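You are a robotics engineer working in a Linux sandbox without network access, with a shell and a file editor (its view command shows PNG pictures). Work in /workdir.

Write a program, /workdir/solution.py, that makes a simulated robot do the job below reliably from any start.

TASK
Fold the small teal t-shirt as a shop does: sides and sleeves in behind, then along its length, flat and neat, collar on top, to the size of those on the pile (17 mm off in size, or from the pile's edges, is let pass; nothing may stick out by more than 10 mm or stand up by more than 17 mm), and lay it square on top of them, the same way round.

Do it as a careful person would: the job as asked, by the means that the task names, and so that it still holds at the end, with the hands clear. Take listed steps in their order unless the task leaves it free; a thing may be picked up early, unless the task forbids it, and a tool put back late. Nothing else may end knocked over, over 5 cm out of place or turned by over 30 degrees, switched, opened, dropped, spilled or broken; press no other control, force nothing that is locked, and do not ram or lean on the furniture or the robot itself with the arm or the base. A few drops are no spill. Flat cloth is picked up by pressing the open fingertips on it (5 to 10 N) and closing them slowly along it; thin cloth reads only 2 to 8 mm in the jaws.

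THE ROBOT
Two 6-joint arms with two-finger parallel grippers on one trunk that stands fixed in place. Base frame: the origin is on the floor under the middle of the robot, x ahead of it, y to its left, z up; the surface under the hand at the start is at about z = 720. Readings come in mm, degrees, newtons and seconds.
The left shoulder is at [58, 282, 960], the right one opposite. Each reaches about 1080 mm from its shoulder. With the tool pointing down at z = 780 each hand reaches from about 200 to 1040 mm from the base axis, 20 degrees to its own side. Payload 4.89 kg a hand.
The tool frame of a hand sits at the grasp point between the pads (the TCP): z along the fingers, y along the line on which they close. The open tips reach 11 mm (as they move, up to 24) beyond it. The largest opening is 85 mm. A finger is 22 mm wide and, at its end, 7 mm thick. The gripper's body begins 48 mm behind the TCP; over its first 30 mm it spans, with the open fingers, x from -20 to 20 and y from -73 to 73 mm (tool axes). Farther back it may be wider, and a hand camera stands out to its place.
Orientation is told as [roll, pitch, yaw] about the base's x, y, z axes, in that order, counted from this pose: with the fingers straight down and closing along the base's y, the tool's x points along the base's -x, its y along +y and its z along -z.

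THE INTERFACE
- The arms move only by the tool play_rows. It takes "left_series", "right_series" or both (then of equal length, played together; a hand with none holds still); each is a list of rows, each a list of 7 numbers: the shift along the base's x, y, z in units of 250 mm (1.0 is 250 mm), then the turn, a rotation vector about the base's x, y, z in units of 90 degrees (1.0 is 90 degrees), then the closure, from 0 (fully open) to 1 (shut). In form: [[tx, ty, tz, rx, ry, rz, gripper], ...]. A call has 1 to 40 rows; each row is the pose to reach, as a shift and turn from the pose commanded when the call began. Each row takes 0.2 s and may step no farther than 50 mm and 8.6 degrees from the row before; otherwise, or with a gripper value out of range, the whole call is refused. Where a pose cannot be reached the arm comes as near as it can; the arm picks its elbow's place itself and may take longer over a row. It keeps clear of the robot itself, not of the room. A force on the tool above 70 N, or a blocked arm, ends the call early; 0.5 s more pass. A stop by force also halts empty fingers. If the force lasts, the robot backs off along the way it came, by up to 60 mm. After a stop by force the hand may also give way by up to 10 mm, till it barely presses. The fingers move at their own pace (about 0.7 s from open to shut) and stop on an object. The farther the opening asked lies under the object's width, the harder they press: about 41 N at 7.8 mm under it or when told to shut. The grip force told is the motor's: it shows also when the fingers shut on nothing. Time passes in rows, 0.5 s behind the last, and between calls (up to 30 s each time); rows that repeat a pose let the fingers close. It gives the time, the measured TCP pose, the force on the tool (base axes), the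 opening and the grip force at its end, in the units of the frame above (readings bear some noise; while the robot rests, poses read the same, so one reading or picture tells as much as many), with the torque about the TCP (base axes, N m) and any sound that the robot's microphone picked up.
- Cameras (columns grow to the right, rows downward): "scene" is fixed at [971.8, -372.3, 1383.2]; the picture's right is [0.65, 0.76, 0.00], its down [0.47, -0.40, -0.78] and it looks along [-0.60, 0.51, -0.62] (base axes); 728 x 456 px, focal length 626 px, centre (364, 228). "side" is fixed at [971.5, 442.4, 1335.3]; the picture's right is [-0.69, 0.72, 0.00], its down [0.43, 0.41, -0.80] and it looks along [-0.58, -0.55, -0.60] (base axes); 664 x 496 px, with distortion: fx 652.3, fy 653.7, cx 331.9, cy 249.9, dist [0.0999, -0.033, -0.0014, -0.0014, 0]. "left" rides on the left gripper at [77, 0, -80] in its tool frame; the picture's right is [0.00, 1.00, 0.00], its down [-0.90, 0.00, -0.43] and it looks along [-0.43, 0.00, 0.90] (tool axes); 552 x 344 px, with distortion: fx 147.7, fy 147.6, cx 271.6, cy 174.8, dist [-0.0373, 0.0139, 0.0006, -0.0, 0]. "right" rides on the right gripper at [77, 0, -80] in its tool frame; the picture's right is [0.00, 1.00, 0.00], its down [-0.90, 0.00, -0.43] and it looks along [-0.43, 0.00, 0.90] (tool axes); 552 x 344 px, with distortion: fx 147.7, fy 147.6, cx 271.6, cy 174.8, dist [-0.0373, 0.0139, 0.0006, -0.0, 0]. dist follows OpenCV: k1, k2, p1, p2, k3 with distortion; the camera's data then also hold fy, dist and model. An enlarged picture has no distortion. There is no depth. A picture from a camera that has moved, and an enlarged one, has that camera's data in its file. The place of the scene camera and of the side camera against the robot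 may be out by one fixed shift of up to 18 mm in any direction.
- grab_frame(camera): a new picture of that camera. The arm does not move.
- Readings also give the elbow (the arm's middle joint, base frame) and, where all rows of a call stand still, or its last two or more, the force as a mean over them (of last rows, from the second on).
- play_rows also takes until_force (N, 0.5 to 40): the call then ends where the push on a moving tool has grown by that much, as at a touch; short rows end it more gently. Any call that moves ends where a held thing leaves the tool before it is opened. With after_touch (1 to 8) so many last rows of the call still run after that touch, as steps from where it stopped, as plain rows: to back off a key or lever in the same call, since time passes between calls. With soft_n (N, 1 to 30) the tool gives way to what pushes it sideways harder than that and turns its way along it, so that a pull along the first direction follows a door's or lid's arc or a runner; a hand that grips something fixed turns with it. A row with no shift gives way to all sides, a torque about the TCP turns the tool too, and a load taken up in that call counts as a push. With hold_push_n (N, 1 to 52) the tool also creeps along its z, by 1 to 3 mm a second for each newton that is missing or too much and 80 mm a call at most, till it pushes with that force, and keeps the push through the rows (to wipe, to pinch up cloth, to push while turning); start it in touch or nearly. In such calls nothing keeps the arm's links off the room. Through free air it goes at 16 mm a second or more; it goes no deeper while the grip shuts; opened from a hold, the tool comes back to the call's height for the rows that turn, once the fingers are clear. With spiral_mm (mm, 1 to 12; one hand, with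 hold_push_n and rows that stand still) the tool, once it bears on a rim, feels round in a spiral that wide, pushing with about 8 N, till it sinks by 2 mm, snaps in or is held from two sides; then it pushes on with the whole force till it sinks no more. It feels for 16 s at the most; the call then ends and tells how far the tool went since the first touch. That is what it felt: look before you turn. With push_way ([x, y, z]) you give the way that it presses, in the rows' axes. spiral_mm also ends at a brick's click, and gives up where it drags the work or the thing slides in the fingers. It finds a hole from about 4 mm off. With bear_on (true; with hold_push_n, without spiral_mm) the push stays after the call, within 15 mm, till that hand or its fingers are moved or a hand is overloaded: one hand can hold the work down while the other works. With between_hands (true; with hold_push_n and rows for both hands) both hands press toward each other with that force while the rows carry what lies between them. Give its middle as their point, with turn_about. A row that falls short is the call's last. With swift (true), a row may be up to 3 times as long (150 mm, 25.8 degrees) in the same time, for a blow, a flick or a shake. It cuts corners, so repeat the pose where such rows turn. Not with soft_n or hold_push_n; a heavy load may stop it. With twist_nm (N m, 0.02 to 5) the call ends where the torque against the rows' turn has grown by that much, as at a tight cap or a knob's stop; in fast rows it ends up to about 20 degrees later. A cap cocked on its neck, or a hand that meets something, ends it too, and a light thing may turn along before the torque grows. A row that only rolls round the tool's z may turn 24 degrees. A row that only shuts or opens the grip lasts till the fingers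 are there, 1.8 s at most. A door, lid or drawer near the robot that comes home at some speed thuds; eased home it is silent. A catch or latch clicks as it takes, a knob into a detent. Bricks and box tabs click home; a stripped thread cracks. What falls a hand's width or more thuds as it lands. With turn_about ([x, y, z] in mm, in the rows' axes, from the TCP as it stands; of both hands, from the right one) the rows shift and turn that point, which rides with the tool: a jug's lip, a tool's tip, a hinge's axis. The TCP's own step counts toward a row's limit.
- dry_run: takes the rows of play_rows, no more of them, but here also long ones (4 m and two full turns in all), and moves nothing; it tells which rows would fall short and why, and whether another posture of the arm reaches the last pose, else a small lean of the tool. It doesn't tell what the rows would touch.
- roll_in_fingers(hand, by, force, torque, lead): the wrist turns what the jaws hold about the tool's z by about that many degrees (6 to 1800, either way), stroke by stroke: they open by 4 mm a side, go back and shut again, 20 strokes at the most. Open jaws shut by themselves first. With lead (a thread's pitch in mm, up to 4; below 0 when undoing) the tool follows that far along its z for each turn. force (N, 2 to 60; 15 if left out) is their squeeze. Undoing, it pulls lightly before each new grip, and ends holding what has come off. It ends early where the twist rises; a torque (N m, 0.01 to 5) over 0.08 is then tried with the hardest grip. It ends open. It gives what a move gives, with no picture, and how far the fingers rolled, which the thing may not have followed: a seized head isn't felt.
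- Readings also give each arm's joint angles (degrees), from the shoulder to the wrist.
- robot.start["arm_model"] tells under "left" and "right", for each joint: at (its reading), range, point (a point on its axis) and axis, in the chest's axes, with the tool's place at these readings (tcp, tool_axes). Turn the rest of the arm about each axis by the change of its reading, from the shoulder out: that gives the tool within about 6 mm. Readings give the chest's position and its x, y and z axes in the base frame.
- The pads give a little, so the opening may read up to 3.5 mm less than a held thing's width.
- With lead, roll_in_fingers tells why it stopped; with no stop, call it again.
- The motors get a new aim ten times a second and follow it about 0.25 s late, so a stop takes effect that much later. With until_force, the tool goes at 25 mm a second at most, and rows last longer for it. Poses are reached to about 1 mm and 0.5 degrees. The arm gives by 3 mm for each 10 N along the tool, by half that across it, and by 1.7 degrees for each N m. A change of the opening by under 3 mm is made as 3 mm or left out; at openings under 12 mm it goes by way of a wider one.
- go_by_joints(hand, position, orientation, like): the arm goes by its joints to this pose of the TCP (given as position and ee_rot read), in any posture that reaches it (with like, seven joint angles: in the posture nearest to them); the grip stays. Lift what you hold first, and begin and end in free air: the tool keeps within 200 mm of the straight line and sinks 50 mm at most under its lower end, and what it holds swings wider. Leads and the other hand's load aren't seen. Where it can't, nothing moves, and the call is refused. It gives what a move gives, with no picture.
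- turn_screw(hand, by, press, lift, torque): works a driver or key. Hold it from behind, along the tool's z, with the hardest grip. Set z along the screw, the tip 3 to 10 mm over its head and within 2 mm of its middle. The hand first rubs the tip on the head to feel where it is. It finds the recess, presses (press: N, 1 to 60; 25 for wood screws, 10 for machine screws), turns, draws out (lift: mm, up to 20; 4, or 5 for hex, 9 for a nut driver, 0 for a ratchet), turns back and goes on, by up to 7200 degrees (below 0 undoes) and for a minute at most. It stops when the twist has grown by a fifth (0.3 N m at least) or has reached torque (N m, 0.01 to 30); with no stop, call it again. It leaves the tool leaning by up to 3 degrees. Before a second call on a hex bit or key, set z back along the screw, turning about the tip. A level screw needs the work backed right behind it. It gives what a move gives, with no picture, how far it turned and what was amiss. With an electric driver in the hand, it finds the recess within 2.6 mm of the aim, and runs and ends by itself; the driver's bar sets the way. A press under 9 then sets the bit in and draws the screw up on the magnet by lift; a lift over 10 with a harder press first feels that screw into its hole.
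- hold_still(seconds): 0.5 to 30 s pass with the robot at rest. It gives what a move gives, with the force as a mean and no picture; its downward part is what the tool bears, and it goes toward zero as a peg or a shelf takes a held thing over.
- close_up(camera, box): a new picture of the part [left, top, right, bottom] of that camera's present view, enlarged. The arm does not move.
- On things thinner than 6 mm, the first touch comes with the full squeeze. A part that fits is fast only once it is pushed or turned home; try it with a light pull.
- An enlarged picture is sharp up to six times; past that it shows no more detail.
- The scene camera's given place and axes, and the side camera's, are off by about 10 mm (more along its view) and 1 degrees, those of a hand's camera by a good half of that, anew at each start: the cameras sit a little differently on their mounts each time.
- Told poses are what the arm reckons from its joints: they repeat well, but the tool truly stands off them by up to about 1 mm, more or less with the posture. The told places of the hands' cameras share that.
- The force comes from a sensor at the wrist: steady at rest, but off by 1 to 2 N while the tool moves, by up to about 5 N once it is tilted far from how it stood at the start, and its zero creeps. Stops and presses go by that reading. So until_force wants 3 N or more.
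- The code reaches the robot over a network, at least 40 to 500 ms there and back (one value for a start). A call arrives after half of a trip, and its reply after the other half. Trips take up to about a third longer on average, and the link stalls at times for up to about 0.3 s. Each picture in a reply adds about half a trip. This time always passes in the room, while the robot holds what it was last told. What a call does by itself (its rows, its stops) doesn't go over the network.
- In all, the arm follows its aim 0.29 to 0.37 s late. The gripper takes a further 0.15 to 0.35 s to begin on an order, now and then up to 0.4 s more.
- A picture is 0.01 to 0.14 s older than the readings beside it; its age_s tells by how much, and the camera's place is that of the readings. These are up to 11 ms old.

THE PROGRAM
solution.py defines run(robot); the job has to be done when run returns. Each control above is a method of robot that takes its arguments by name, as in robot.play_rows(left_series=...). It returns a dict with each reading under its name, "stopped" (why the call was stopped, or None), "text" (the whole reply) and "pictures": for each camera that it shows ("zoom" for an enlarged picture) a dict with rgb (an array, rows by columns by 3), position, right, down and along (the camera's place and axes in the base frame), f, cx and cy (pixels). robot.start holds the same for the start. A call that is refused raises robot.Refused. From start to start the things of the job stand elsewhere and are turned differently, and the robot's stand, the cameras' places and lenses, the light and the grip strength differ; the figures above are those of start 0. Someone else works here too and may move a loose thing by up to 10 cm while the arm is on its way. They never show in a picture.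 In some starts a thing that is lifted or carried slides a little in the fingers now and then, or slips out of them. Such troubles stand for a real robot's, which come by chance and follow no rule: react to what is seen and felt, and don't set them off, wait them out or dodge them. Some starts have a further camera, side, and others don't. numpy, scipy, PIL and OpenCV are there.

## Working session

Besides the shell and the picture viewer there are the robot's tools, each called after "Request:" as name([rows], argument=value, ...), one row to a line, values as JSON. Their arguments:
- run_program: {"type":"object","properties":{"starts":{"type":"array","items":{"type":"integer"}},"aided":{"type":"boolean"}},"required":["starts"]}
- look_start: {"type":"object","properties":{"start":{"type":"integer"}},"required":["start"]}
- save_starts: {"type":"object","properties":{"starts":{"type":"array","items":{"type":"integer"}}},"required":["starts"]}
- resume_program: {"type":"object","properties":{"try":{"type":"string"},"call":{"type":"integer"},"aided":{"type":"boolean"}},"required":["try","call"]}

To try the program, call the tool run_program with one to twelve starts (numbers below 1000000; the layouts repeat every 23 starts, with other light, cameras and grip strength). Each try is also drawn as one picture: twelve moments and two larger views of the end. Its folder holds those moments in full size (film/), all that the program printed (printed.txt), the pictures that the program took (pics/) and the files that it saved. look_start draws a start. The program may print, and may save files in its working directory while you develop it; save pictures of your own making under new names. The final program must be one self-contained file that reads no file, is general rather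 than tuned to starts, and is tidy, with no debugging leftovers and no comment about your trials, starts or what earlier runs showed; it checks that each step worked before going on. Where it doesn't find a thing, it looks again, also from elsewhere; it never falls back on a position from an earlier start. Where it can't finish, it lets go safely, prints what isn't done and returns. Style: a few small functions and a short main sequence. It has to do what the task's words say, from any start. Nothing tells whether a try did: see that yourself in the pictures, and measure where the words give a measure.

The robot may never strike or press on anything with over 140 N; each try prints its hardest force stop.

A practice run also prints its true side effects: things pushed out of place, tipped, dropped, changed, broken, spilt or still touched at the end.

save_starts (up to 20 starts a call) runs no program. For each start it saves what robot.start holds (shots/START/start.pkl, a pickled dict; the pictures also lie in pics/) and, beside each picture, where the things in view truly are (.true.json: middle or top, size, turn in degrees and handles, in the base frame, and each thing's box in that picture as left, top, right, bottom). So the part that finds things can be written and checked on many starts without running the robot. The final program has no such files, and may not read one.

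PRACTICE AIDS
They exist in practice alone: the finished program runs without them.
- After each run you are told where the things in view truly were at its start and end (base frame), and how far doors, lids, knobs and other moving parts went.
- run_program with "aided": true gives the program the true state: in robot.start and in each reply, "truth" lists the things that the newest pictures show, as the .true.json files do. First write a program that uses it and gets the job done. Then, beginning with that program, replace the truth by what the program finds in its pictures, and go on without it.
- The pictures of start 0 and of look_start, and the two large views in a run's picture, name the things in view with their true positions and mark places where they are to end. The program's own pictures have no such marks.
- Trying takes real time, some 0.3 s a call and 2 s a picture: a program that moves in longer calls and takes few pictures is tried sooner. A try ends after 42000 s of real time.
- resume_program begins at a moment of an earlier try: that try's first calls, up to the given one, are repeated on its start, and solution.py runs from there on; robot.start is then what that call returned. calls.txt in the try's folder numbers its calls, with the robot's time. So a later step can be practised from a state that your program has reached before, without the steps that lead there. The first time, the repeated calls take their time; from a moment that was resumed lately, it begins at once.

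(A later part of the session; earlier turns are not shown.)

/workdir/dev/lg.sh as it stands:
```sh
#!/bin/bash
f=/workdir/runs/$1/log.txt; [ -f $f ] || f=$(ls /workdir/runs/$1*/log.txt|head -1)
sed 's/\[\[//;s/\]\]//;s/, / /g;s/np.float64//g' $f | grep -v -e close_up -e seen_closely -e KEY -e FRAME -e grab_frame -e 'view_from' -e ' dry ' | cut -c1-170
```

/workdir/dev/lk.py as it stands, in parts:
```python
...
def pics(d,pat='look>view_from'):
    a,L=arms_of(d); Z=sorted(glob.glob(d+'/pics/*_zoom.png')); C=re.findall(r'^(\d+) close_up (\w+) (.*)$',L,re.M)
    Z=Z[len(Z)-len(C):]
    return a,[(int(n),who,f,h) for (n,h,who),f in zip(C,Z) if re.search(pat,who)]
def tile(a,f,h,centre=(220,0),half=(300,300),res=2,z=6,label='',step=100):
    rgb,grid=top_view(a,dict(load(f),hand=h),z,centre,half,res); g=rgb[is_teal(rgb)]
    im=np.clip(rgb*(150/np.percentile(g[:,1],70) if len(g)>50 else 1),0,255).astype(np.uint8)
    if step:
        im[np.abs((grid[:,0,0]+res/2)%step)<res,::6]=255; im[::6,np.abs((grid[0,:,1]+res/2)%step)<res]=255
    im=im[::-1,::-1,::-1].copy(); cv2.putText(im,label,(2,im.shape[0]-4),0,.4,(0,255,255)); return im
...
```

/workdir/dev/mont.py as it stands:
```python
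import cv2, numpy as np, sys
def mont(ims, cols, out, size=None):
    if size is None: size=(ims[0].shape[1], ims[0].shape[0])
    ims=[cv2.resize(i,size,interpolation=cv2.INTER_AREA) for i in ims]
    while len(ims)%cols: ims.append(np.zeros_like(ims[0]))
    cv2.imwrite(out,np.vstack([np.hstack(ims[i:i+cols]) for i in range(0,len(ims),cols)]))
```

View /workdir/dev/v.png

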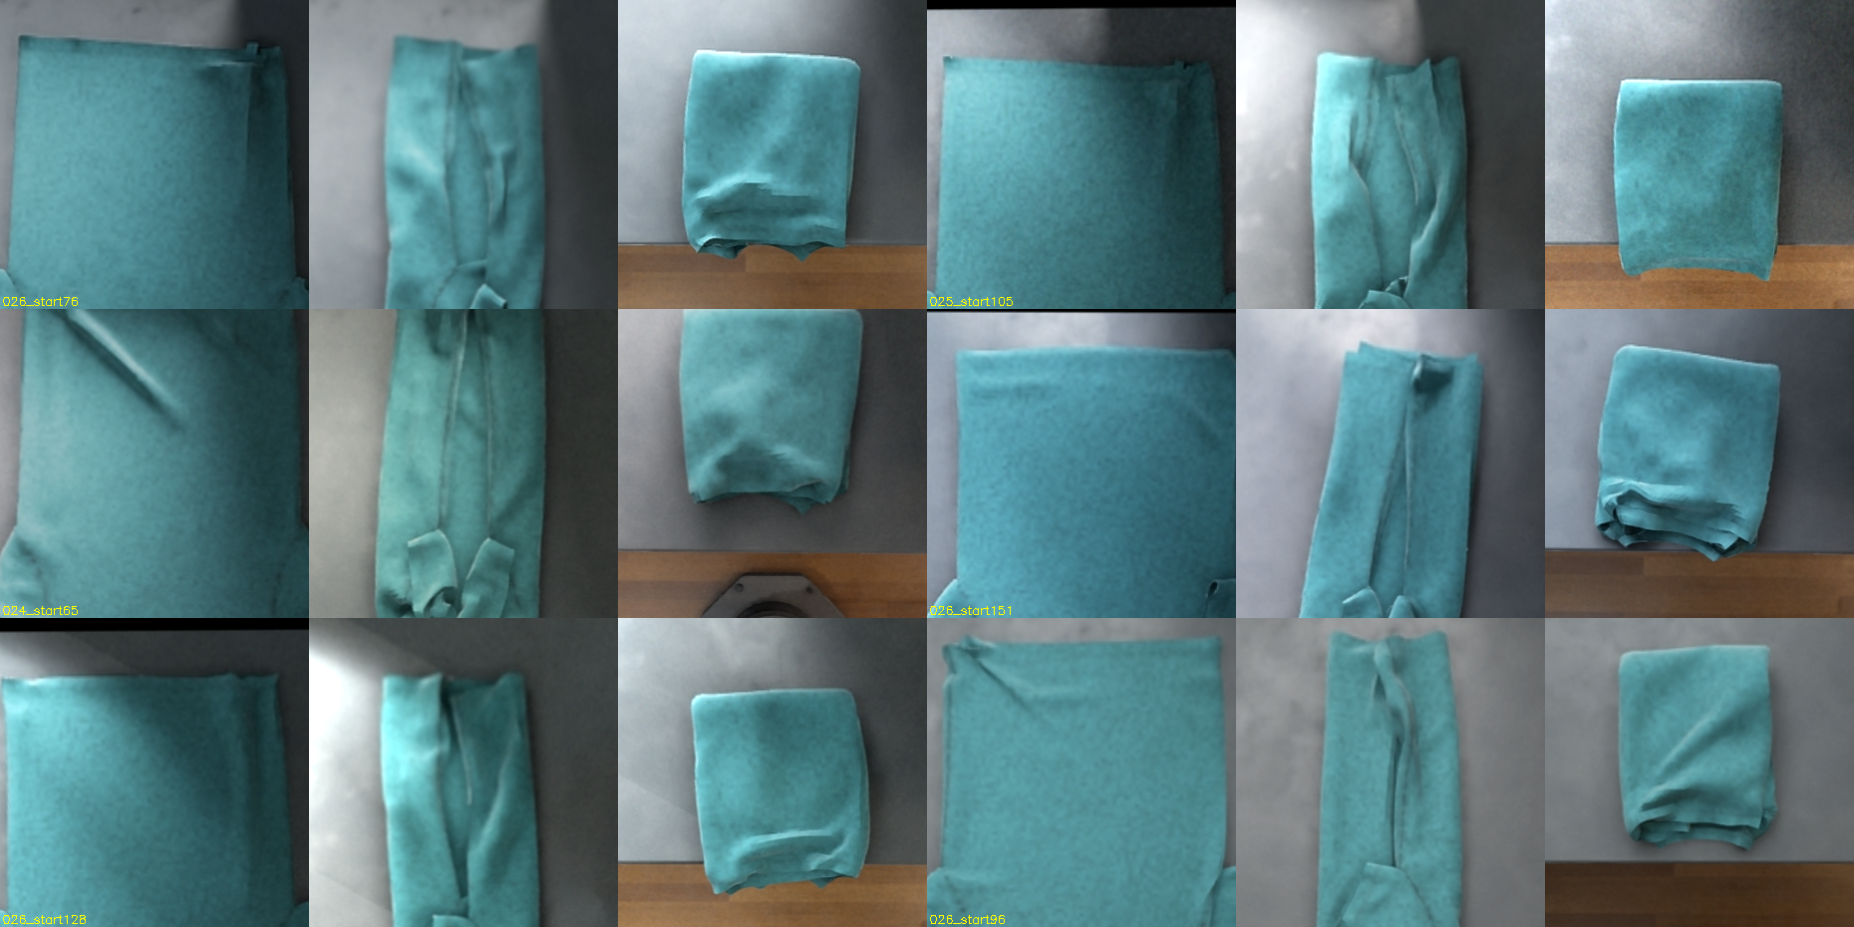

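```bash
cd /workdir/dev; python3 - <<'E'
from lk import *
ims=[]
for d in ['026_start179','026_start202','025_start133','025_start156']:
    a,P=pics('../runs/'+d)
    Q=[p for p in P if 'fold_side>look' in p[1] or 'fold_length' in p[1]]; F=[p for p in P if 'spread>look' in p[1]][-1]
    ims+=[tile(a,p[2],p[3],(160,0),(250,250),1.7,label=f'{d[-3:]} {p[0]}') for p in [F]+Q[-5:]]
mont(ims,6,'v.png',(294,294))
E
for s in 179 202; do ./lg.sh 026_start$s | sed -n '/= body/,/stack>let_go/p' | grep -v -e approach -e '= touch' -e slide_pile -e look_at_pile | sed -n '/fold_length>pinch>touch/,$p' | cut -c1-140; done
```

```text
107 [5106s t=226.8] fold>fold_length>pinch>touch_down l[377 32 5 -32 27 -34] F[0.3 -0.8 5.2] w36.0 r[370 -73 2 88 -6 9] F[0.9 -0.6 9.8] w36.
108 [5218s t=229.0] fold>fold_length>pinch l[363 30 17 -32 26 -34] F[0.0 -1.2 -3.0] w3.6 r[357 -72 16 88 -7 10] F[0.5 0.4 1.0] w3.2  
      T 354 -12 24] [366 -27 30] [7 -13 33] [16 -36 14 neck [-18 -15 -43] open 0.43 top 760.0
109 [5524s t=235.9] fold>fold_length>turn_over l[-29 42 26 -116 17 -35] F[-0.6 -1.5 -2.7] w3.6 r[-29 -61 26 89 17 -16] F[-0.5 -0.2 -0.6] w3.
      T -51 42 -18] [-44 -23 6] [-3 -16 15] [12 -38 11 neck [-10 -23 -49] open 0.22 top 765.0
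110 [5646s t=238.6] fold>fold_length>let_go l[-64 43 97 -116 14 -38] F[-0.7 -2.0 -3.3] w27.6 r[-63 -61 95 89 14 -19] F[-0.8 -0.9 -0.9] w28.0
      T -47 46 -22] [-26 -15 -17] [-2 -17 17] [13 -39 12 neck [-11 -23 -49] open 0.24 top 762.0
   = hold 5 3 0 -26 78 60
   = packet Box(centre=array([ 45.45343074 -10.81818264]) axis=array([ 0.99961443 -0.02776678]) length=(214.09630882812996) width=(168.15808
   = hold 5 3 0 -26 78 22
123 [5884s t=272.6] stack>lift_packet>pinch>touch_down l[142 58 3 -91 -9 -27] F[-2.0 -1.1 7.1] w41.6 r[139 -76 2 88 -8 5] F[0.9 -2.1 14.3] w
      T -49 46 -19] [-27 -17 -15] [-1 -17 18] [13 -39 12 neck [-14 -23 -48] open 0.24 top 760.0
124 [6038s t=275.0] stack>stack>lift_packet>pinch l[142 57 16 -91 -10 -27] F[-0.7 -2.0 -1.8] w4.0 r[137 -76 14 88 -9 5] F[0.0 0.3 1.0] w5.6 
      T -42 48 -6] [-20 -19 -11] [10 -17 19] [24 -39 13 neck [-16 -24 -36] open 0.23 top 764.0
125 [6210s t=278.0] stack>stack>lift_packet l[77 60 323 -91 -1 -27] F[-0.9 -1.6 -2.6] w4.0 r[72 -75 321 88 0 5] F[0.4 0.2 0.6] w5.6  
      T 57 96 131] [48 -32 144] [57 -17 177] [69 -31 175 neck [81 -32 122] open 0.1 top 1068.0
126 [6755s t=287.3] stack>stack l[179 -258 87 -88 -4 -27] F[-1.0 -1.6 -2.1] w3.6 r[181 -392 85 91 -8 5] F[1.0 0.2 1.5] w5.6  
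      T 294 -233 19] [310 -355 68] [305 -335 80] [320 -290 63 neck [353 -358 67] open 0.28 top 832.0
127 [6844s t=288.3] stack>stack l[166 -259 83 -87 -8 -27] F[-0.5 -2.1 -1.5] w3.6 r[167 -392 82 91 -10 5] F[0.7 -0.9 1.1] w5.6  
      T 293 -234 20] [305 -358 71] [293 -334 77] [320 -290 63 neck [341 -360 66] open 0.29 top 829.0
      T 293 -234 20] [304 -358 71] [292 -335 76] [320 -290 63 neck [341 -360 66] open 0.29 top 829.0
105 [4763s t=225.8] fold>fold_length>pinch>touch_down l[352 30 5 -47 21 -41] F[0.3 1.1 9.8] w35.1 r[349 -68 2 88 -7 9] F[0.2 0.3 7.3] w34.9 
      T 334 -14 15] [353 -26 18] [17 12 29] [19 -24 11 neck [-9 -39 -57] open 0.44 top 765.0
106 [4910s t=228.1] fold>fold_length>pinch l[338 29 17 -47 20 -41] F[-0.9 -0.4 0.6] w3.2 r[335 -67 16 88 -7 9] F[0.2 0.7 -0.3] w2.8  
      T 338 -2 21] [344 -30 44] [18 10 29] [20 -26 11 neck [-9 -40 -56] open 0.43 top 765.0
107 [5271s t=234.6] fold>fold_length>turn_over l[-29 44 27 -110 17 -32] F[-0.9 -0.8 1.0] w3.2 r[-33 -52 27 88 17 -13] F[1.1 0.7 0.8] w2.8  
      T -49 25 11] [-51 -12 33] [6 12 20] [14 -24 10 neck [-4 -47 -62] open 0.22 top 769.0
108 [5391s t=237.2] fold>fold_length>let_go l[-63 46 97 -110 14 -34] F[-0.2 -0.3 0.4] w28.0 r[-68 -51 96 88 14 -16] F[0.3 0.4 -0.4] w28.0  
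      T -42 28 -22] [-33 -17 -24] [6 12 20] [15 -24 11 neck [-4 -46 -62] open 0.24 top 760.0
      T -42 28 -22] [-32 -17 -24] [6 12 20] [15 -24 11 neck [-4 -47 -62] open 0.24 top 760.0
   = hold 5 3 0 -26 78 59
   = packet Box(centre=array([32.77052011 -5.69965229]) axis=array([ 0.99943214 -0.03369573]) length=(212.47715804792588) width=(174.2380409
   = hold 5 3 0 -26 78 18
121 [5646s t=271.4] stack>lift_packet>pinch>touch_down l[130 63 3 -92 -9 -26] F[-0.8 -0.5 8.7] w41.6 r[125 -72 2 88 -9 5] F[0.6 -1.4 16.4] w
      T -42 28 -20] [-33 -18 -21] [8 11 21] [15 -24 11 neck [-5 -47 -62] open 0.24 top 757.0
122 [5840s t=274.1] stack>stack>lift_packet>pinch l[129 63 17 -92 -9 -25] F[-0.4 -1.0 0.7] w4.3 r[123 -72 14 88 -9 5] F[0.9 0.7 -0.5] w7.1  
      T -35 34 -5] [-26 -19 -14] [18 12 23] [25 -23 11 neck [-15 -40 -52] open 0.23 top 760.0
123 [6024s t=277.1] stack>stack>lift_packet l[65 65 322 -92 -1 -26] F[0.3 -0.8 0.1] w4.3 r[59 -69 319 88 0 5] F[0.5 0.1 -0.5] w6.9  
      T 40 61 137] [39 -50 141] [46 10 196] [63 -24 197 neck [62 -41 113] open 0.09 top 1065.0
124 [6579s t=286.2] stack>stack l[201 -258 105 -88 3 -26] F[-0.4 -1.0 0.5] w3.6 r[204 -393 101 92 -3 5] F[0.4 -0.2 0.3] w6.9  
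      T 320 -251 66] [314 -391 71] [272 -319 68] [303 -323 71 neck [373 -357 37] open 0.27 top 847.0
125 [6683s t=287.5] stack>stack l[161 -259 82 -86 -7 -26] F[0.6 -1.7 1.3] w3.6 r[165 -394 79 92 -11 5] F[1.3 -0.9 0.6] w6.9  
      T 310 -252 67] [298 -399 67] [265 -320 68] [287 -326 77 neck [360 -361 64] open 0.28 top 826.0
      T 310 -252 67] [297 -398 67] [265 -320 68] [287 -326 77 neck [360 -361 64] open 0.28 top 826.0
      T 310 -252 67] [297 -398 67] [265 -320 68] [287 -326 77 neck [359 -362 64] open 0.28 top 826.0
```

View /workdir/dev/v.png

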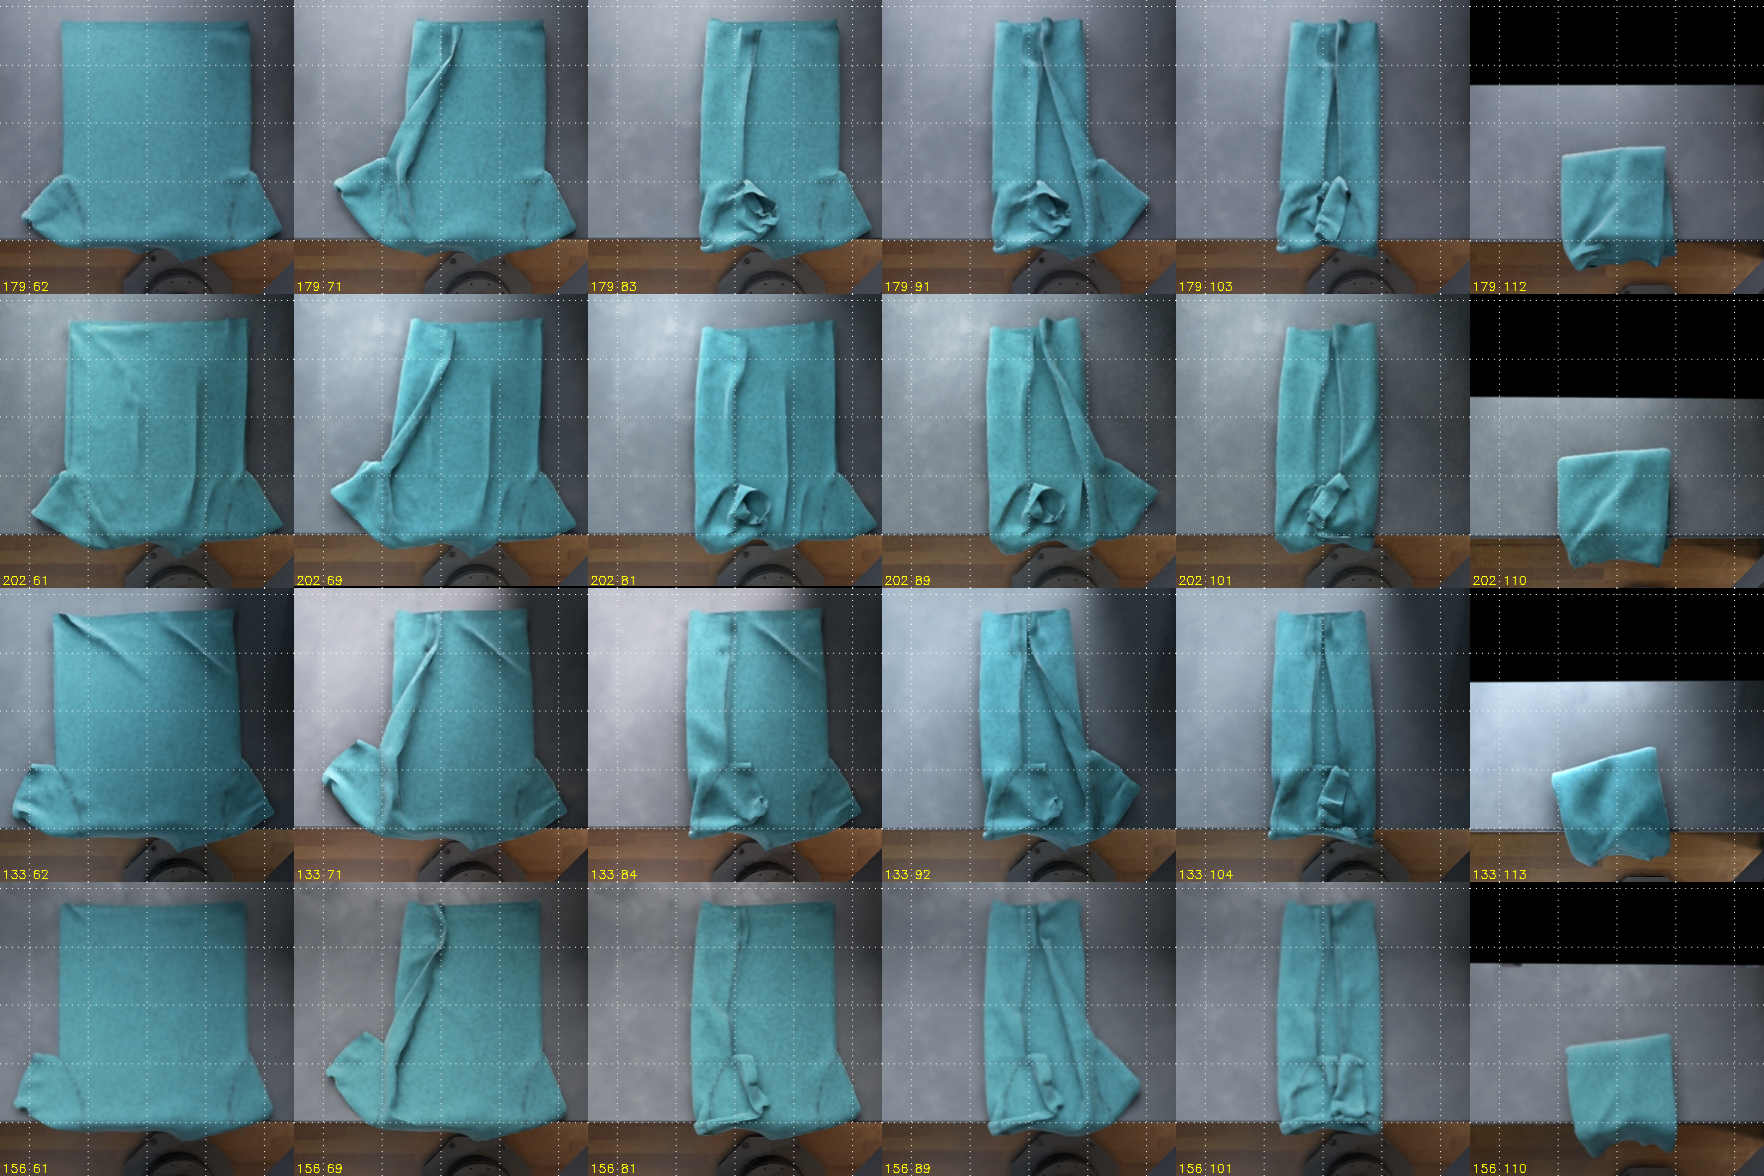

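```bash
cd /workdir/dev; wc -l p_base.py p_act.py tail.py; cat mk.sh mockall.sh; cat p_base.py
```

```text
  499 p_base.py
  605 p_act.py
  192 tail.py
 1296 total
#!/bin/bash
cd /workdir/dev; python3 - $1 <<'P'
import pickle,os,sys
V={}
if os.path.exists('variants.py'): exec(open('variants.py').read())
K={}
for n,v in V.items():
    s=pickle.load(open(f'/workdir/shots/{n}/start.pkl','rb')); k=tuple(round(x) for h in('left','right') for x in s[h+'_position']); assert k not in K,n; K[k]=v
open('../solution.py','w').write(open('p_base.py').read()+open('p_act.py').read()+open('tail.py').read().replace('#VARIANTS#','VARIANTS = %r'%K)+(open(sys.argv[1]).read() if sys.argv[1:] else ''))
P
python3 -m py_compile ../solution.py && echo built
#!/bin/bash
cd /workdir/dev
one(){ python3 - $1 <<'P'
import sys,os
n=sys.argv[1]
sys.path.insert(0,'/workdir/dev')
src=open('/workdir/dev/mock2.py').read().replace("os.chdir('/tmp')","os.makedirs('/tmp/mk%s',exist_ok=True); os.chdir('/tmp/mk%s')"%(n,n))
exec(compile(src,'mock2','exec'),{'__name__':'__main__'})
P
}
export -f one
echo "$@" | tr ' ' '\n' | OMP_NUM_THREADS=1 xargs -P2 -I{} bash -c 'one {} > /tmp/mock_{}.txt 2>&1'
for s in "$@"; do cat /tmp/mock_$s.txt; done
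"""Folds the teal t-shirt as a shop does and lays it on the pile.

The shirt is shaken out and laid face down. Its sides and sleeves are turned in, then its hem onto
the collar end. Lifted by that crease and laid from the pile's far edge, it comes to lie collar up.

All places are in a table frame: x runs from the table's front edge inward, y to the left
along that edge from the middle of the free lane, z up from the table top (mm, degrees).
A hand pose is [x, y, z of the shut fingertips, yaw, lean toward x, lean toward y, jaw gap].
"""
from collections import namedtuple
from contextlib import suppress
from functools import partial
from itertools import combinations, product, starmap

import cv2
import numpy as np
from scipy.interpolate import interp1d
from scipy.optimize import least_squares
from scipy.spatial.transform import Rotation

HANDS = ('left', 'right')
SIDE = {'left': 1, 'right': -1}
OTHER = {'left': 'right', 'right': 'left'}
TABLE_Z = 720.0
FINGER = 24.0                       # shut fingertips beyond the TCP
OPEN = 85.0
SPAN = 490.0                        # the shirt from sleeve to sleeve
LENGTH = 439.0                      # and from hem to collar
AREA = 111500.0                     # up to the shoulders it covers at least so much when it lies without pleats
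WALL_GAP = 75.0                     # between the table's right end and the wall
RIM = 13.0                          # a folded shirt's outline lies so far under its top
NUDGE = 42.0                        # the pile may be slid by so much
SPREAD = 25.0                       # the sides' folds open out by so much as the shirt is laid on the pile
TOLERANCE = 17.0
AHEAD, LEFT = np.array([1.0, 0.0]), np.array([0.0, 1.0])
FACING = {'left': -90, 'right': 90}     # yaws at which the jaws close along x, with the cameras outside

Box = namedtuple('Box', 'centre axis length width')
# A point of the cloth's edge, the way out of the cloth there, a yaw to stay near, and the fingers' lean.
Grip = namedtuple('Grip', 'edge outward yaw lean', defaults=[np.zeros(2)])
# How far inside the edge the inner finger lands, the jaw gap, the tilt that lowers the outer finger, the push,
# and the shove inward that makes up for the way the closing finger drags the cloth.
Bite = namedtuple('Bite', 'depth gap tilt force shove', defaults=[0])
# On the crease: the fingers' sideways lean, their forward lean at the end of the lay,
# their distance from the shirt's middle, and that from the line between the hands.
Hold = namedtuple('Hold', 'slant pitch across skew', defaults=[0])
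HEAP = Bite(22.5, 45, 0, 7)
LOOSE_SLEEVE = Bite(28, 40, 0, 7)
HEM = Bite(20, 32, 5, 7)
SIDE_EDGE = Bite(19, 32, 2, 7, 14)
SLEEVE = Bite(21, 32, 3, 7, 10)
STRIP = Bite(23, 35, 7, 9, 13)
CREASE = Bite(33, 41, 9, 10)


class Failed(Exception):
    """A step did not work and cannot be made good."""


class Mishap(Failed):
    """A step went wrong in a way that a fresh start may mend."""


class Slipped(Mishap):
    """The cloth left the fingers while it was carried."""


# ---------------------------------------------------------------- geometry

def unit(v):
    return np.asarray(v, float) / max(np.linalg.norm(v), 1e-9)


def perp(v):
    return np.array([-v[1], v[0]])


def heading(v):
    return np.degrees(np.arctan2(v[1], v[0]))


def toward(angle):
    return np.array([np.cos(np.radians(angle)), np.sin(np.radians(angle))])


def clearance(box, point):
    offset = np.abs(np.array([box.axis, perp(box.axis)]) @ (point - box.centre))
    return np.linalg.norm(np.maximum(0, offset - (box.length / 2, box.width / 2)))


def extreme(points, way):
    if not len(points):
        raise Mishap('the cloth does not lie where it should')
    return points[np.argmax(points @ way)]


def pose(xy, z, yaw=0.0, lean=(0, 0), gap=0.0):
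    return np.array([xy[0], xy[1], z, yaw, lean[0], lean[1], gap], float)


def jaw_yaw(axis, near):
    """The yaw nearest to `near` at which the jaws close along `axis`."""
    return (heading(axis) - near) % 180 - 90 + near


def attitude(turn):
    """The yaw and lean of a turn."""
    axes = turn.as_matrix()
    lean = -unit(axes[:2, 2]) * np.degrees(np.arccos(min(1, axes[2, 2])))
    return (Rotation.from_rotvec([-lean[1], lean[0], 0], degrees=True) * turn).as_rotvec(degrees=True)[2], lean


def tool_pose(poses):
    """TCP positions and turns of hand poses."""
    turn = (Rotation.from_rotvec(poses[:, [5, 4, 4]] * [1, -1, 0], degrees=True)
            * Rotation.from_rotvec(poses[:, [3, 3, 3]] * [0, 0, 1], degrees=True))
    axes = turn.as_matrix()
    tcp = poses[:, :3] + FINGER * axes[:, :, 2]
    tcp[:, 2] += 9 * np.abs(axes[:, 2, 0])
    return tcp, turn


# ---------------------------------------------------------------- arms

class Arms:
    """Moves both hands and takes their pictures, in the table frame."""

    def __init__(self, robot):
        self.robot, self.reading = robot, robot.start
        self.mount = {hand: np.zeros(6) for hand in HANDS}
        self.at = {hand: pose((0, 0), 0, gap=OPEN) for hand in HANDS}
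        self.origin, self.turn = np.array([0, 0, TABLE_Z]), Rotation.identity()
        self.wall = np.array([-50, -2000])      # the corner at which the wall on the right begins
        self.last_view = None
        self.shift_frame((0, 0), 0)

    def shift_frame(self, origin, angle):
        self.origin = self.origin + self.turn.apply([*origin, 0])
        self.turn = self.turn * Rotation.from_euler('z', angle, degrees=True)
        self.base = {hand: self.local([60, 420 * SIDE[hand], 960]) for hand in HANDS}
        for hand in HANDS:
            self.resync(hand)

    def local(self, point):
        return self.turn.inv().apply(np.asarray(point) - self.origin)

    def resync(self, hand):
        """Takes the hand's pose from the last reading."""
        turn = self.turn.inv() * Rotation.from_euler('xyz', self.reading[hand + '_ee_rot'], degrees=True)
        axes = turn.as_matrix()
        tip = self.local(self.reading[hand + '_position']) - FINGER * axes[:, 2]
        self.at[hand] = pose(tip, tip[2] - 9 * abs(axes[2, 0]), *attitude(turn), self.at[hand][6])

    def joints(self, hand, poses):
        """The places of the elbow and the three wrist joints at these poses, and the arm's stretch."""
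        tcp, turn = tool_pose(np.atleast_2d(poses))
        back = turn.as_matrix()[:, :, 2]
        third = tcp + 242 * back - self.base[hand]
        plane = (np.arctan2(third[:, 1], third[:, 0])
                 + SIDE[hand] * np.arcsin(np.minimum(1, 134 / np.hypot(third[:, 0], third[:, 1]))))
        ahead, across = np.c_[np.cos(plane), np.sin(plane), 0 * plane], np.c_[-np.sin(plane), np.cos(plane), 0 * plane]
        link = np.cross(across, back)
        second = third - 100 * link / np.linalg.norm(link, axis=1, keepdims=True)
        first = second + 134 * SIDE[hand] * across
        stretch = np.linalg.norm(first, axis=1)
        rise = (np.arctan2(first[:, 2], (first * ahead).sum(1))
                + np.arccos(np.clip((stretch ** 2 + 425 ** 2 - 392 ** 2) / (850 * stretch), -1, 1)))
        elbow = 425 * (np.cos(rise)[:, None] * ahead + np.outer(np.sin(rise), [0, 0, 1]))
        return np.array([elbow, first, second, third]) + self.base[hand], stretch

    def spare_reach(self, hand, poses):
        return 817 - self.joints(hand, poses)[1]

    def room(self, hand, poses):
        """How far the arm is from the shoulders, the chest and the wall."""
        joints, stretch = self.joints(hand, poses)
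        wrist = (joints[1:] - self.local([0, 0, 0])) @ self.turn.as_matrix().T
        arm = np.vstack([np.linspace(joints[0], joints[1], 9), joints[2:]])
        return np.min([stretch - 170, np.linalg.norm((joints[3] - self.base[hand])[:, :2], axis=1) - 170,
                       np.linalg.norm((joints[1:] - self.base[OTHER[hand]])[..., :2], axis=2).min(0) - 300,
                       np.maximum(wrist[..., 0] - 210, np.abs(wrist[..., 1]) - 360).min(0),
                       np.maximum(arm[..., 1] - self.wall[1], self.wall[0] - arm[..., 0]).min(0) - 74], 0)

    def roomy(self, paths):
        """The paths, with the tools' lean changed, for all alike, as little as gives the arms room."""
        changes = np.zeros((33 * 33, 7))
        changes[:, 4:6] = np.mgrid[-48:49:3, -48:49:3].reshape(2, -1).T
        best = [changes[0] * 0]
        for index in range(25, 201, 25):
            if all(self.room(hand, path[index])[0] > 0 for hand, path in paths.items()):
                best.append(best[0])
                continue
            cost = (changes ** 2 + (changes - best[-1]) ** 2 / 2).sum(1)
            for hand, path in paths.items():
                options = path[index] + changes
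                too_flat = np.linalg.norm(options[:, 4:6], axis=1) > 46
                cost += 20 * np.minimum(0, self.room(hand, options)) ** 2 + 1e4 * too_flat
            best.append(changes[np.argmin(cost)])
        change = interp1d(range(0, 201, 25), best, axis=0)(range(201))
        return {hand: self.leaned(hand, path + change) for hand, path in paths.items()}

    def shortfall(self, hand, poses, margin=11):
        """How much reach or room the arm lacks at these poses."""
        return np.max([margin - self.spare_reach(hand, poses), 1 - self.room(hand, poses), np.zeros(len(poses))], 0)

    def leaned(self, hand, poses):
        """The poses, leaning away from the arm as far as reach demands."""
        poses = np.array(poses, float, ndmin=2)
        out = poses[:, :2] - self.base[hand][:2]
        out /= np.linalg.norm(out, axis=1, keepdims=True) + 1e-9
        steepest = np.interp(poses[:, 2], [0, 220], [45, 72])
        for _ in range(180):
            short = (self.spare_reach(hand, poses) < 10) & ((poses[:, 4:6] * out).sum(1) < steepest)
            if not short.any():
                break
            poses[short, 4:6] += 0.5 * out[short]
        return poses

    def reaches(self, hand, target):
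        target = self.leaned(hand, target)
        return np.linalg.norm(target[0, 4:6]) <= 36 and self.spare_reach(hand, target)[0] > 5

    def plan(self, ways, step):
        """Rows through each hand's waypoints, within the limits of a step."""
        rows = {hand: [self.at[hand]] for hand in ways}
        for leg, limit in enumerate(np.broadcast_to(step, len(next(iter(ways.values()))))):
            if all(np.allclose(way[leg][:6], [self.at[hand], *way][leg][:6]) for hand, way in ways.items()):
                for hand, way in ways.items():      # only a row that stands quite still waits for the fingers
                    rows[hand].append(np.r_[rows[hand][-1][:6], way[leg][6]])
                continue
            fine = self.roomy({hand: np.linspace(rows[hand][-1], way[leg], 201) for hand, way in ways.items()})
            cost = np.full(200, 1e-9)
            for poses in fine.values():
                tcp, turn = tool_pose(poses)
                cost = np.max([cost, np.linalg.norm(np.diff(tcp, axis=0), axis=1) / limit,
                               np.degrees((turn[1:] * turn[:-1].inv()).magnitude()) / 7.6], axis=0)
            total = np.r_[0, np.cumsum(cost)]
            marks = np.linspace(0, total[-1], int(np.ceil(total[-1])) + 1)[1:]
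            for hand, poses in fine.items():
                rows[hand] += list(np.stack([np.interp(marks, total, column) for column in poses.T], 1))
        return {hand: np.array(poses[1:]) for hand, poses in rows.items()}

    def series(self, rows):
        arguments = {}
        for hand, poses in rows.items():
            tcp, turn = tool_pose(np.vstack([self.at[hand], poses]))
            shifts = self.turn.apply(tcp[1:] - tcp[0]) / 250
            turns = self.turn.apply((turn[1:] * turn[0].inv()).as_rotvec(degrees=True)) / 90
            arguments[hand + '_series'] = np.c_[shifts, turns, np.clip(1 - poses[:, 6] / OPEN, 0, 1)].tolist()
        return arguments

    def can_move(self, ways):
        rows = {hand: poses[:40] for hand, poses in self.plan(ways, 48).items()}
        return 'short' not in self.robot.dry_run(**self.series(rows))['text']

    def move(self, ways, step=48, **options):
        """Moves through the waypoints; False where the move was stopped or fell short."""
        rows = self.plan(ways, step)
        for first in range(0, len(next(iter(rows.values()))), 40):
            part = {hand: poses[first:first + 40] for hand, poses in rows.items()}
            self.reading = self.robot.play_rows(**self.series(part), **options)
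            self.at.update({hand: poses[-1] for hand, poses in part.items()})
            if self.reading['stopped'] or 'short' in self.reading['text']:
                for hand in part:
                    self.resync(hand)
                return False
        return True

    def shifted(self, hand, xy=(0, 0), up=0, gap=None):
        target = self.at[hand] + pose(xy, up)
        target[6] = target[6] if gap is None else gap
        return target

    def raised(self, hand, z):
        return self.shifted(hand, up=max(0, z - self.at[hand][2]))

    def holds(self, hand):
        return 0.4 < self.reading[hand + '_grip_width'] < 20

    def push(self, hand):
        return self.reading[hand + '_force'][2]

    def picture(self, hand):
        """An enlarged picture of the part of a hand camera's view that the fingers leave free."""
        lens = self.robot.start['pictures'][hand]
        box = np.array([-1.03, -1.1, 1.03, 0.19]) * lens['f'] + [lens['cx'], lens['cy']] * 2
        reply = self.robot.close_up(camera=hand, box=[int(max(0, side)) for side in box])
        return dict(reply['pictures']['zoom'], hand=hand)

    def wide_picture(self, hand):
        return dict(self.robot.grab_frame(camera=hand)['pictures'][hand], hand=hand)

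    def camera(self, picture, mount=None):
        """Place and axes (as columns) of a picture's camera, corrected for how it sits on its mount."""
        mount = self.mount[picture['hand']] if mount is None else mount
        axes = self.turn.inv().as_matrix() @ np.c_[picture['right'], picture['down'], picture['along']]
        return (self.local(picture['position']) + axes @ mount[:3],
                axes @ Rotation.from_rotvec(mount[3:], degrees=True).as_matrix())


# ---------------------------------------------------------------- seeing

def top_view(arms, picture, z, centre=(250, 0), half=(480, 640), res=2.0):
    """The picture laid onto the plane at height z: colours (black where unseen) and each pixel's place."""
    grid = np.dstack(np.meshgrid(*[np.arange(c - h, c + h, res) for c, h in zip(centre, half)], indexing='ij'))
    place, axes = arms.camera(picture)
    ray = (np.dstack([grid, np.full(grid.shape[:2], z)]) - place) @ axes
    flat = np.clip(ray[..., :2] / np.maximum(ray[..., 2:], 1), -2.3, 2.3)
    k1, k2 = picture.get('dist', (0, 0))[:2]
    r2 = (flat ** 2).sum(2, keepdims=True)
    pixel = flat * (1 + k1 * r2 + k2 * r2 ** 2) * picture['f'] + [picture['cx'] - 0.5, picture['cy'] - 0.5]
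    rgb = cv2.remap(np.maximum(picture['rgb'], 1), pixel.astype(np.float32), None, cv2.INTER_LINEAR)
    return rgb.astype(np.float32), grid


def seen(rgb, margin=3):
    return cv2.erode((rgb.min(2) >= 1).astype(np.uint8), np.ones((2 * margin + 1,) * 2)) > 0


def channels(rgb):
    return cv2.GaussianBlur(rgb, (0, 0), 0.8).transpose(2, 0, 1)


def is_teal(rgb):
    """Where the picture is teal, allowing for its colour cast and its compressed highlights."""
    red, green, blue = channels(rgb)
    grey = (red > 0.8 * green) & (red < 1.12 * green) & (green > 60) & (green < 210)
    cast = np.median(red[grey] / green[grey]) if grey.sum() > 200 else 0.95
    true_red, true_green = (np.minimum(light, 200) - 55 * np.log(1 - np.clip(light - 200, 0, 53) / 56)
                            for light in (red, green))
    return ((true_red < 0.81 * cast * true_green - 2) & (red < 0.93 * cast * green)
            & (blue > 0.75 * green) & (blue < 1.38 * green))


def blobs(mask):
    """The filled patches of a mask, largest first."""
    mask = cv2.morphologyEx(mask.astype(np.uint8), cv2.MORPH_OPEN, np.ones((3, 3)))
    contours = cv2.findContours(mask, cv2.RETR_EXTERNAL, cv2.CHAIN_APPROX_SIMPLE)[0]
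    return [cv2.drawContours(np.zeros_like(mask), [contour], 0, 1, -1) > 0
            for contour in sorted(contours, key=cv2.contourArea, reverse=True)[:6]]


def shirt_in(arms, pictures, z, **window):
    """The places, 2 mm apart, that the shirt covers (None where it is not in view), and whether all of it shows."""
    teal = covered = np.False_
    for picture in pictures:
        rgb, grid = top_view(arms, picture, z, **window)
        teal, covered = teal | is_teal(rgb) & ~covered, covered | seen(rgb)
    patches = blobs(teal)
    if not patches or patches[0].sum() < 400:
        return None, False
    return grid[patches[0]], covered[patches[0]].all()


def shirt_points(arms, picture, z=6, **window):
    return shirt_in(arms, [picture], z, **window)[0]


def shows_print(arms, picture):
    """Whether the shirt's yellow print faces up."""
    rgb, grid = top_view(arms, picture, 6)
    red, green, blue = channels(rgb)
    shirt = cv2.morphologyEx(blobs(is_teal(rgb))[0].astype(np.uint8), cv2.MORPH_CLOSE, np.ones((41, 41))) > 0
    return ((red > 1.4 * blue) & (green > 1.3 * blue) & shirt & (grid[..., 0] > 10)).sum() > 300


def profile(points, centre, axis, stations):
    """The right and left bound of the points at these stations along an axis."""
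    along, across = (points - centre) @ axis, (points - centre) @ perp(axis)
    slices = [across[np.abs(along - station) <= max(3, np.abs(along - station).min())] for station in stations]
    return np.array([(part.min() - 1, part.max() + 1) for part in slices])


def fit_box(points, axis, band=(0.15, 0.75)):
    """The box whose sides follow those of the points within a band of their length."""
    centre = points.mean(0)
    for _ in range(3):
        along = (points - centre) @ axis
        ends = np.partition(along, (6, -7))[[6, -7]]
        stations = ends[0] + np.linspace(*band, 21) * (ends[1] - ends[0])
        bounds = profile(points, centre, axis, stations)
        middle = bounds.mean(1)
        slope = np.median([(middle[j] - middle[i]) / (stations[j] - stations[i])
                           for i, j in combinations(range(21), 2)])
        offset = np.median(middle - slope * (stations - ends.mean()))
        centre, axis = centre + axis * ends.mean() + perp(axis) * offset, unit(axis + slope * perp(axis))
    return Box(centre, axis, ends[1] - ends[0] + 3, np.median(np.diff(bounds)))


def features(arms, picture):
    """Rays (in the camera's axes), descriptors and directions of a picture's distinct spots."""
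    rgb, grid = top_view(arms, picture, 15, (130, 0), (520, 640), 1.6)
    grey = np.clip(np.log(rgb.mean(2) + 12) * 90 - 240, 0, 255).astype(np.uint8)
    finder = cv2.SIFT_create(1000, contrastThreshold=0.01)
    spots, descriptors = finder.detectAndCompute(grey, seen(rgb, 7).astype(np.uint8))
    places = grid[0, 0] + (np.array([spot.pt[::-1] for spot in spots]).reshape(-1, 2) - 0.25) * 1.6
    place, axes = arms.camera(picture)
    rays = (np.c_[places, np.full(len(places), 15)] - place) @ axes
    return rays / np.linalg.norm(rays, axis=1, keepdims=True), descriptors, np.radians([spot.angle for spot in spots])


def ray_misses(camera_a, camera_b, rays_a, rays_b):
    """By how many pixels pairs of rays fail to meet."""
    a, b, baseline = rays_a @ camera_a[1].T, rays_b @ camera_b[1].T, camera_b[0] - camera_a[0]
    return 250 * np.cross(a, b) @ baseline / np.sqrt((np.cross(baseline, a) ** 2 + np.cross(baseline, b) ** 2).sum(1))


def calibrate(arms, pictures):
    """Finds how the hand cameras sit on their mounts, so that rays to the same spot meet."""
    found = [(index, features(arms, picture)) for index, picture in enumerate(pictures)]
    pairs = []
    for (i, a), (j, b) in combinations([entry for entry in found if len(entry[1][0]) > 10], 2):
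        match = np.array([(best.queryIdx, best.trainIdx) for best, second in cv2.BFMatcher().knnMatch(a[1], b[1], k=2)
                          if best.distance < 0.8 * second.distance], int).reshape(-1, 2).T
        rays = a[0][match[0]], b[0][match[1]]
        good = ((np.abs(ray_misses(arms.camera(pictures[i]), arms.camera(pictures[j]), *rays)) < 9)
                & (np.cos(a[2][match[0]] - b[2][match[1]]) > 0.95))
        pairs.append((i, j, rays[0][good], rays[1][good]))

    def residuals(mounts, scale):
        cameras = [arms.camera(p, mounts.reshape(2, 6)[HANDS.index(p['hand'])]) for p in pictures]
        miss = np.concatenate([[]] + [ray_misses(cameras[i], cameras[j], a, b) for i, j, a, b in pairs])
        return np.r_[scale * np.sign(miss) * np.sqrt(np.log1p((miss / scale) ** 2)),
                     mounts / np.tile([13, 13, 25, 1.3, 1.3, 1.3], 2)]

    mounts = np.zeros(12)
    for scale in (2, 0.4):
        mounts = least_squares(residuals, mounts, args=(scale,)).x
    arms.mount = dict(zip(HANDS, mounts.reshape(2, 6)))


def find_edge(arms, pictures, heap):
    """The table's front edge, as the floor's straight border: its point before the heap and its normal's angle."""
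    border = []
    for picture in pictures:
        rgb, grid = top_view(arms, picture, 0, heap, (600, 600), 3)
        red, green, blue = channels(rgb)
        floor = ((red > 1.15 * green) & (red > 1.45 * blue)).astype(np.uint8)
        floor = cv2.morphologyEx(floor, cv2.MORPH_OPEN, np.ones((3, 3))) > 0
        border.append(grid[floor & ~np.roll(floor, -1, 0) & seen(rgb)] + [1.5, 0] - heap)
    border = np.vstack(border)
    bins = np.arange(-500, -100, 2)
    votes = {angle: np.convolve(np.histogram(border @ toward(angle), bins)[0], [1, 2, 2, 2, 1], 'same')
             for angle in np.arange(-70, 70, 0.5)}
    angle = max(votes, key=lambda key: votes[key].max())
    if votes[angle].max() < 120:
        return None
    return heap + toward(angle) * (bins[votes[angle].argmax()] + 1), angle


def pile_points(arms, picture, z):
    """The places and colours of the pile's top shirt: the nearest coloured patch of its size on the right."""
    rgb, grid = top_view(arms, picture, z)
    colour = cv2.GaussianBlur(rgb, (0, 0), 0.8)
    tint = colour / (colour.sum(2, keepdims=True) + 3)
    vivid = (np.ptp(colour, axis=2) > 0.45 * colour.max(2) + 3) & ~is_teal(rgb) & (grid[..., 0] > 15)
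    patches = [patch for patch in blobs(vivid) if 6000 < patch.sum() < 22000 and grid[patch][:, 1].mean() < 0]
    if not patches:
        return None
    patch = max(patches, key=lambda patch: grid[patch][:, 1].mean())
    top = blobs(patch & (np.linalg.norm(tint - np.median(tint[patch], 0), axis=2) < 0.085))[0]
    if not seen(rgb)[top].all():
        return None
    return grid[top], top, rgb


def pile_box(points, top, rgb):
    """The pile's box, its axis toward the end that shows the collar's seams."""
    corners = cv2.boxPoints(cv2.minAreaRect(points.astype(np.float32)))
    axis = unit(max(corners[1] - corners[0], corners[2] - corners[1], key=np.linalg.norm))
    shade = np.log(cv2.GaussianBlur(rgb.sum(2), (0, 0), 1) + 9)
    seams = np.abs(shade - cv2.GaussianBlur(shade, (0, 0), 3))[top]
    inner = (cv2.erode(top.astype(np.uint8), np.ones((13, 13))) > 0)[top]
    along, across = (points - points.mean(0)) @ axis, (points - points.mean(0)) @ perp(axis)
    score = [seams[inner & (way * along > 30) & (np.abs(across) < 55)].mean() for way in (1, -1)]
    box = fit_box(points, axis if score[0] > score[1] else -axis)
    return box._replace(length=box.length + 5, width=box.width + 8)     # the rounded rim lies in shade


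def left_bound(arms, pictures, beyond):
    """Where, left of `beyond`, other things begin on the table; they show as sharp edges in several pictures."""
    cluttered = 0
    for picture in pictures:
        rgb, grid = top_view(arms, picture, 10, (250, 0), (225, 600))
        shade = np.log(cv2.GaussianBlur(rgb.sum(2), (0, 0), 1) + 30)
        sharp = (np.hypot(*np.gradient(shade)) > 0.09) & seen(rgb, 5)
        cluttered = cluttered + cv2.dilate(sharp.astype(np.uint8), np.ones((5, 5)))
    taken = grid[0, :, 1][(cluttered >= 2).sum(0) > 20]
    return taken[taken > beyond].min(initial=600) + 6


def table_end(arms, pictures, beyond):
    """Where, right of `beyond`, the table ends: the strongest straight step in shade that the pictures share."""
    steps = 0
    for picture in pictures:
        rgb, grid = top_view(arms, picture, 0, (250, beyond - 200), (230, 200))
        step = np.diff(np.log(cv2.GaussianBlur(rgb, (0, 0), 1.5) + 20), axis=1) * seen(rgb, 7)[:, 1:, None]
        steps = steps + np.abs(np.clip(step, -0.03, 0.03).mean(0)).sum(1)
    return grid[0, np.argmax(steps), 1]
```

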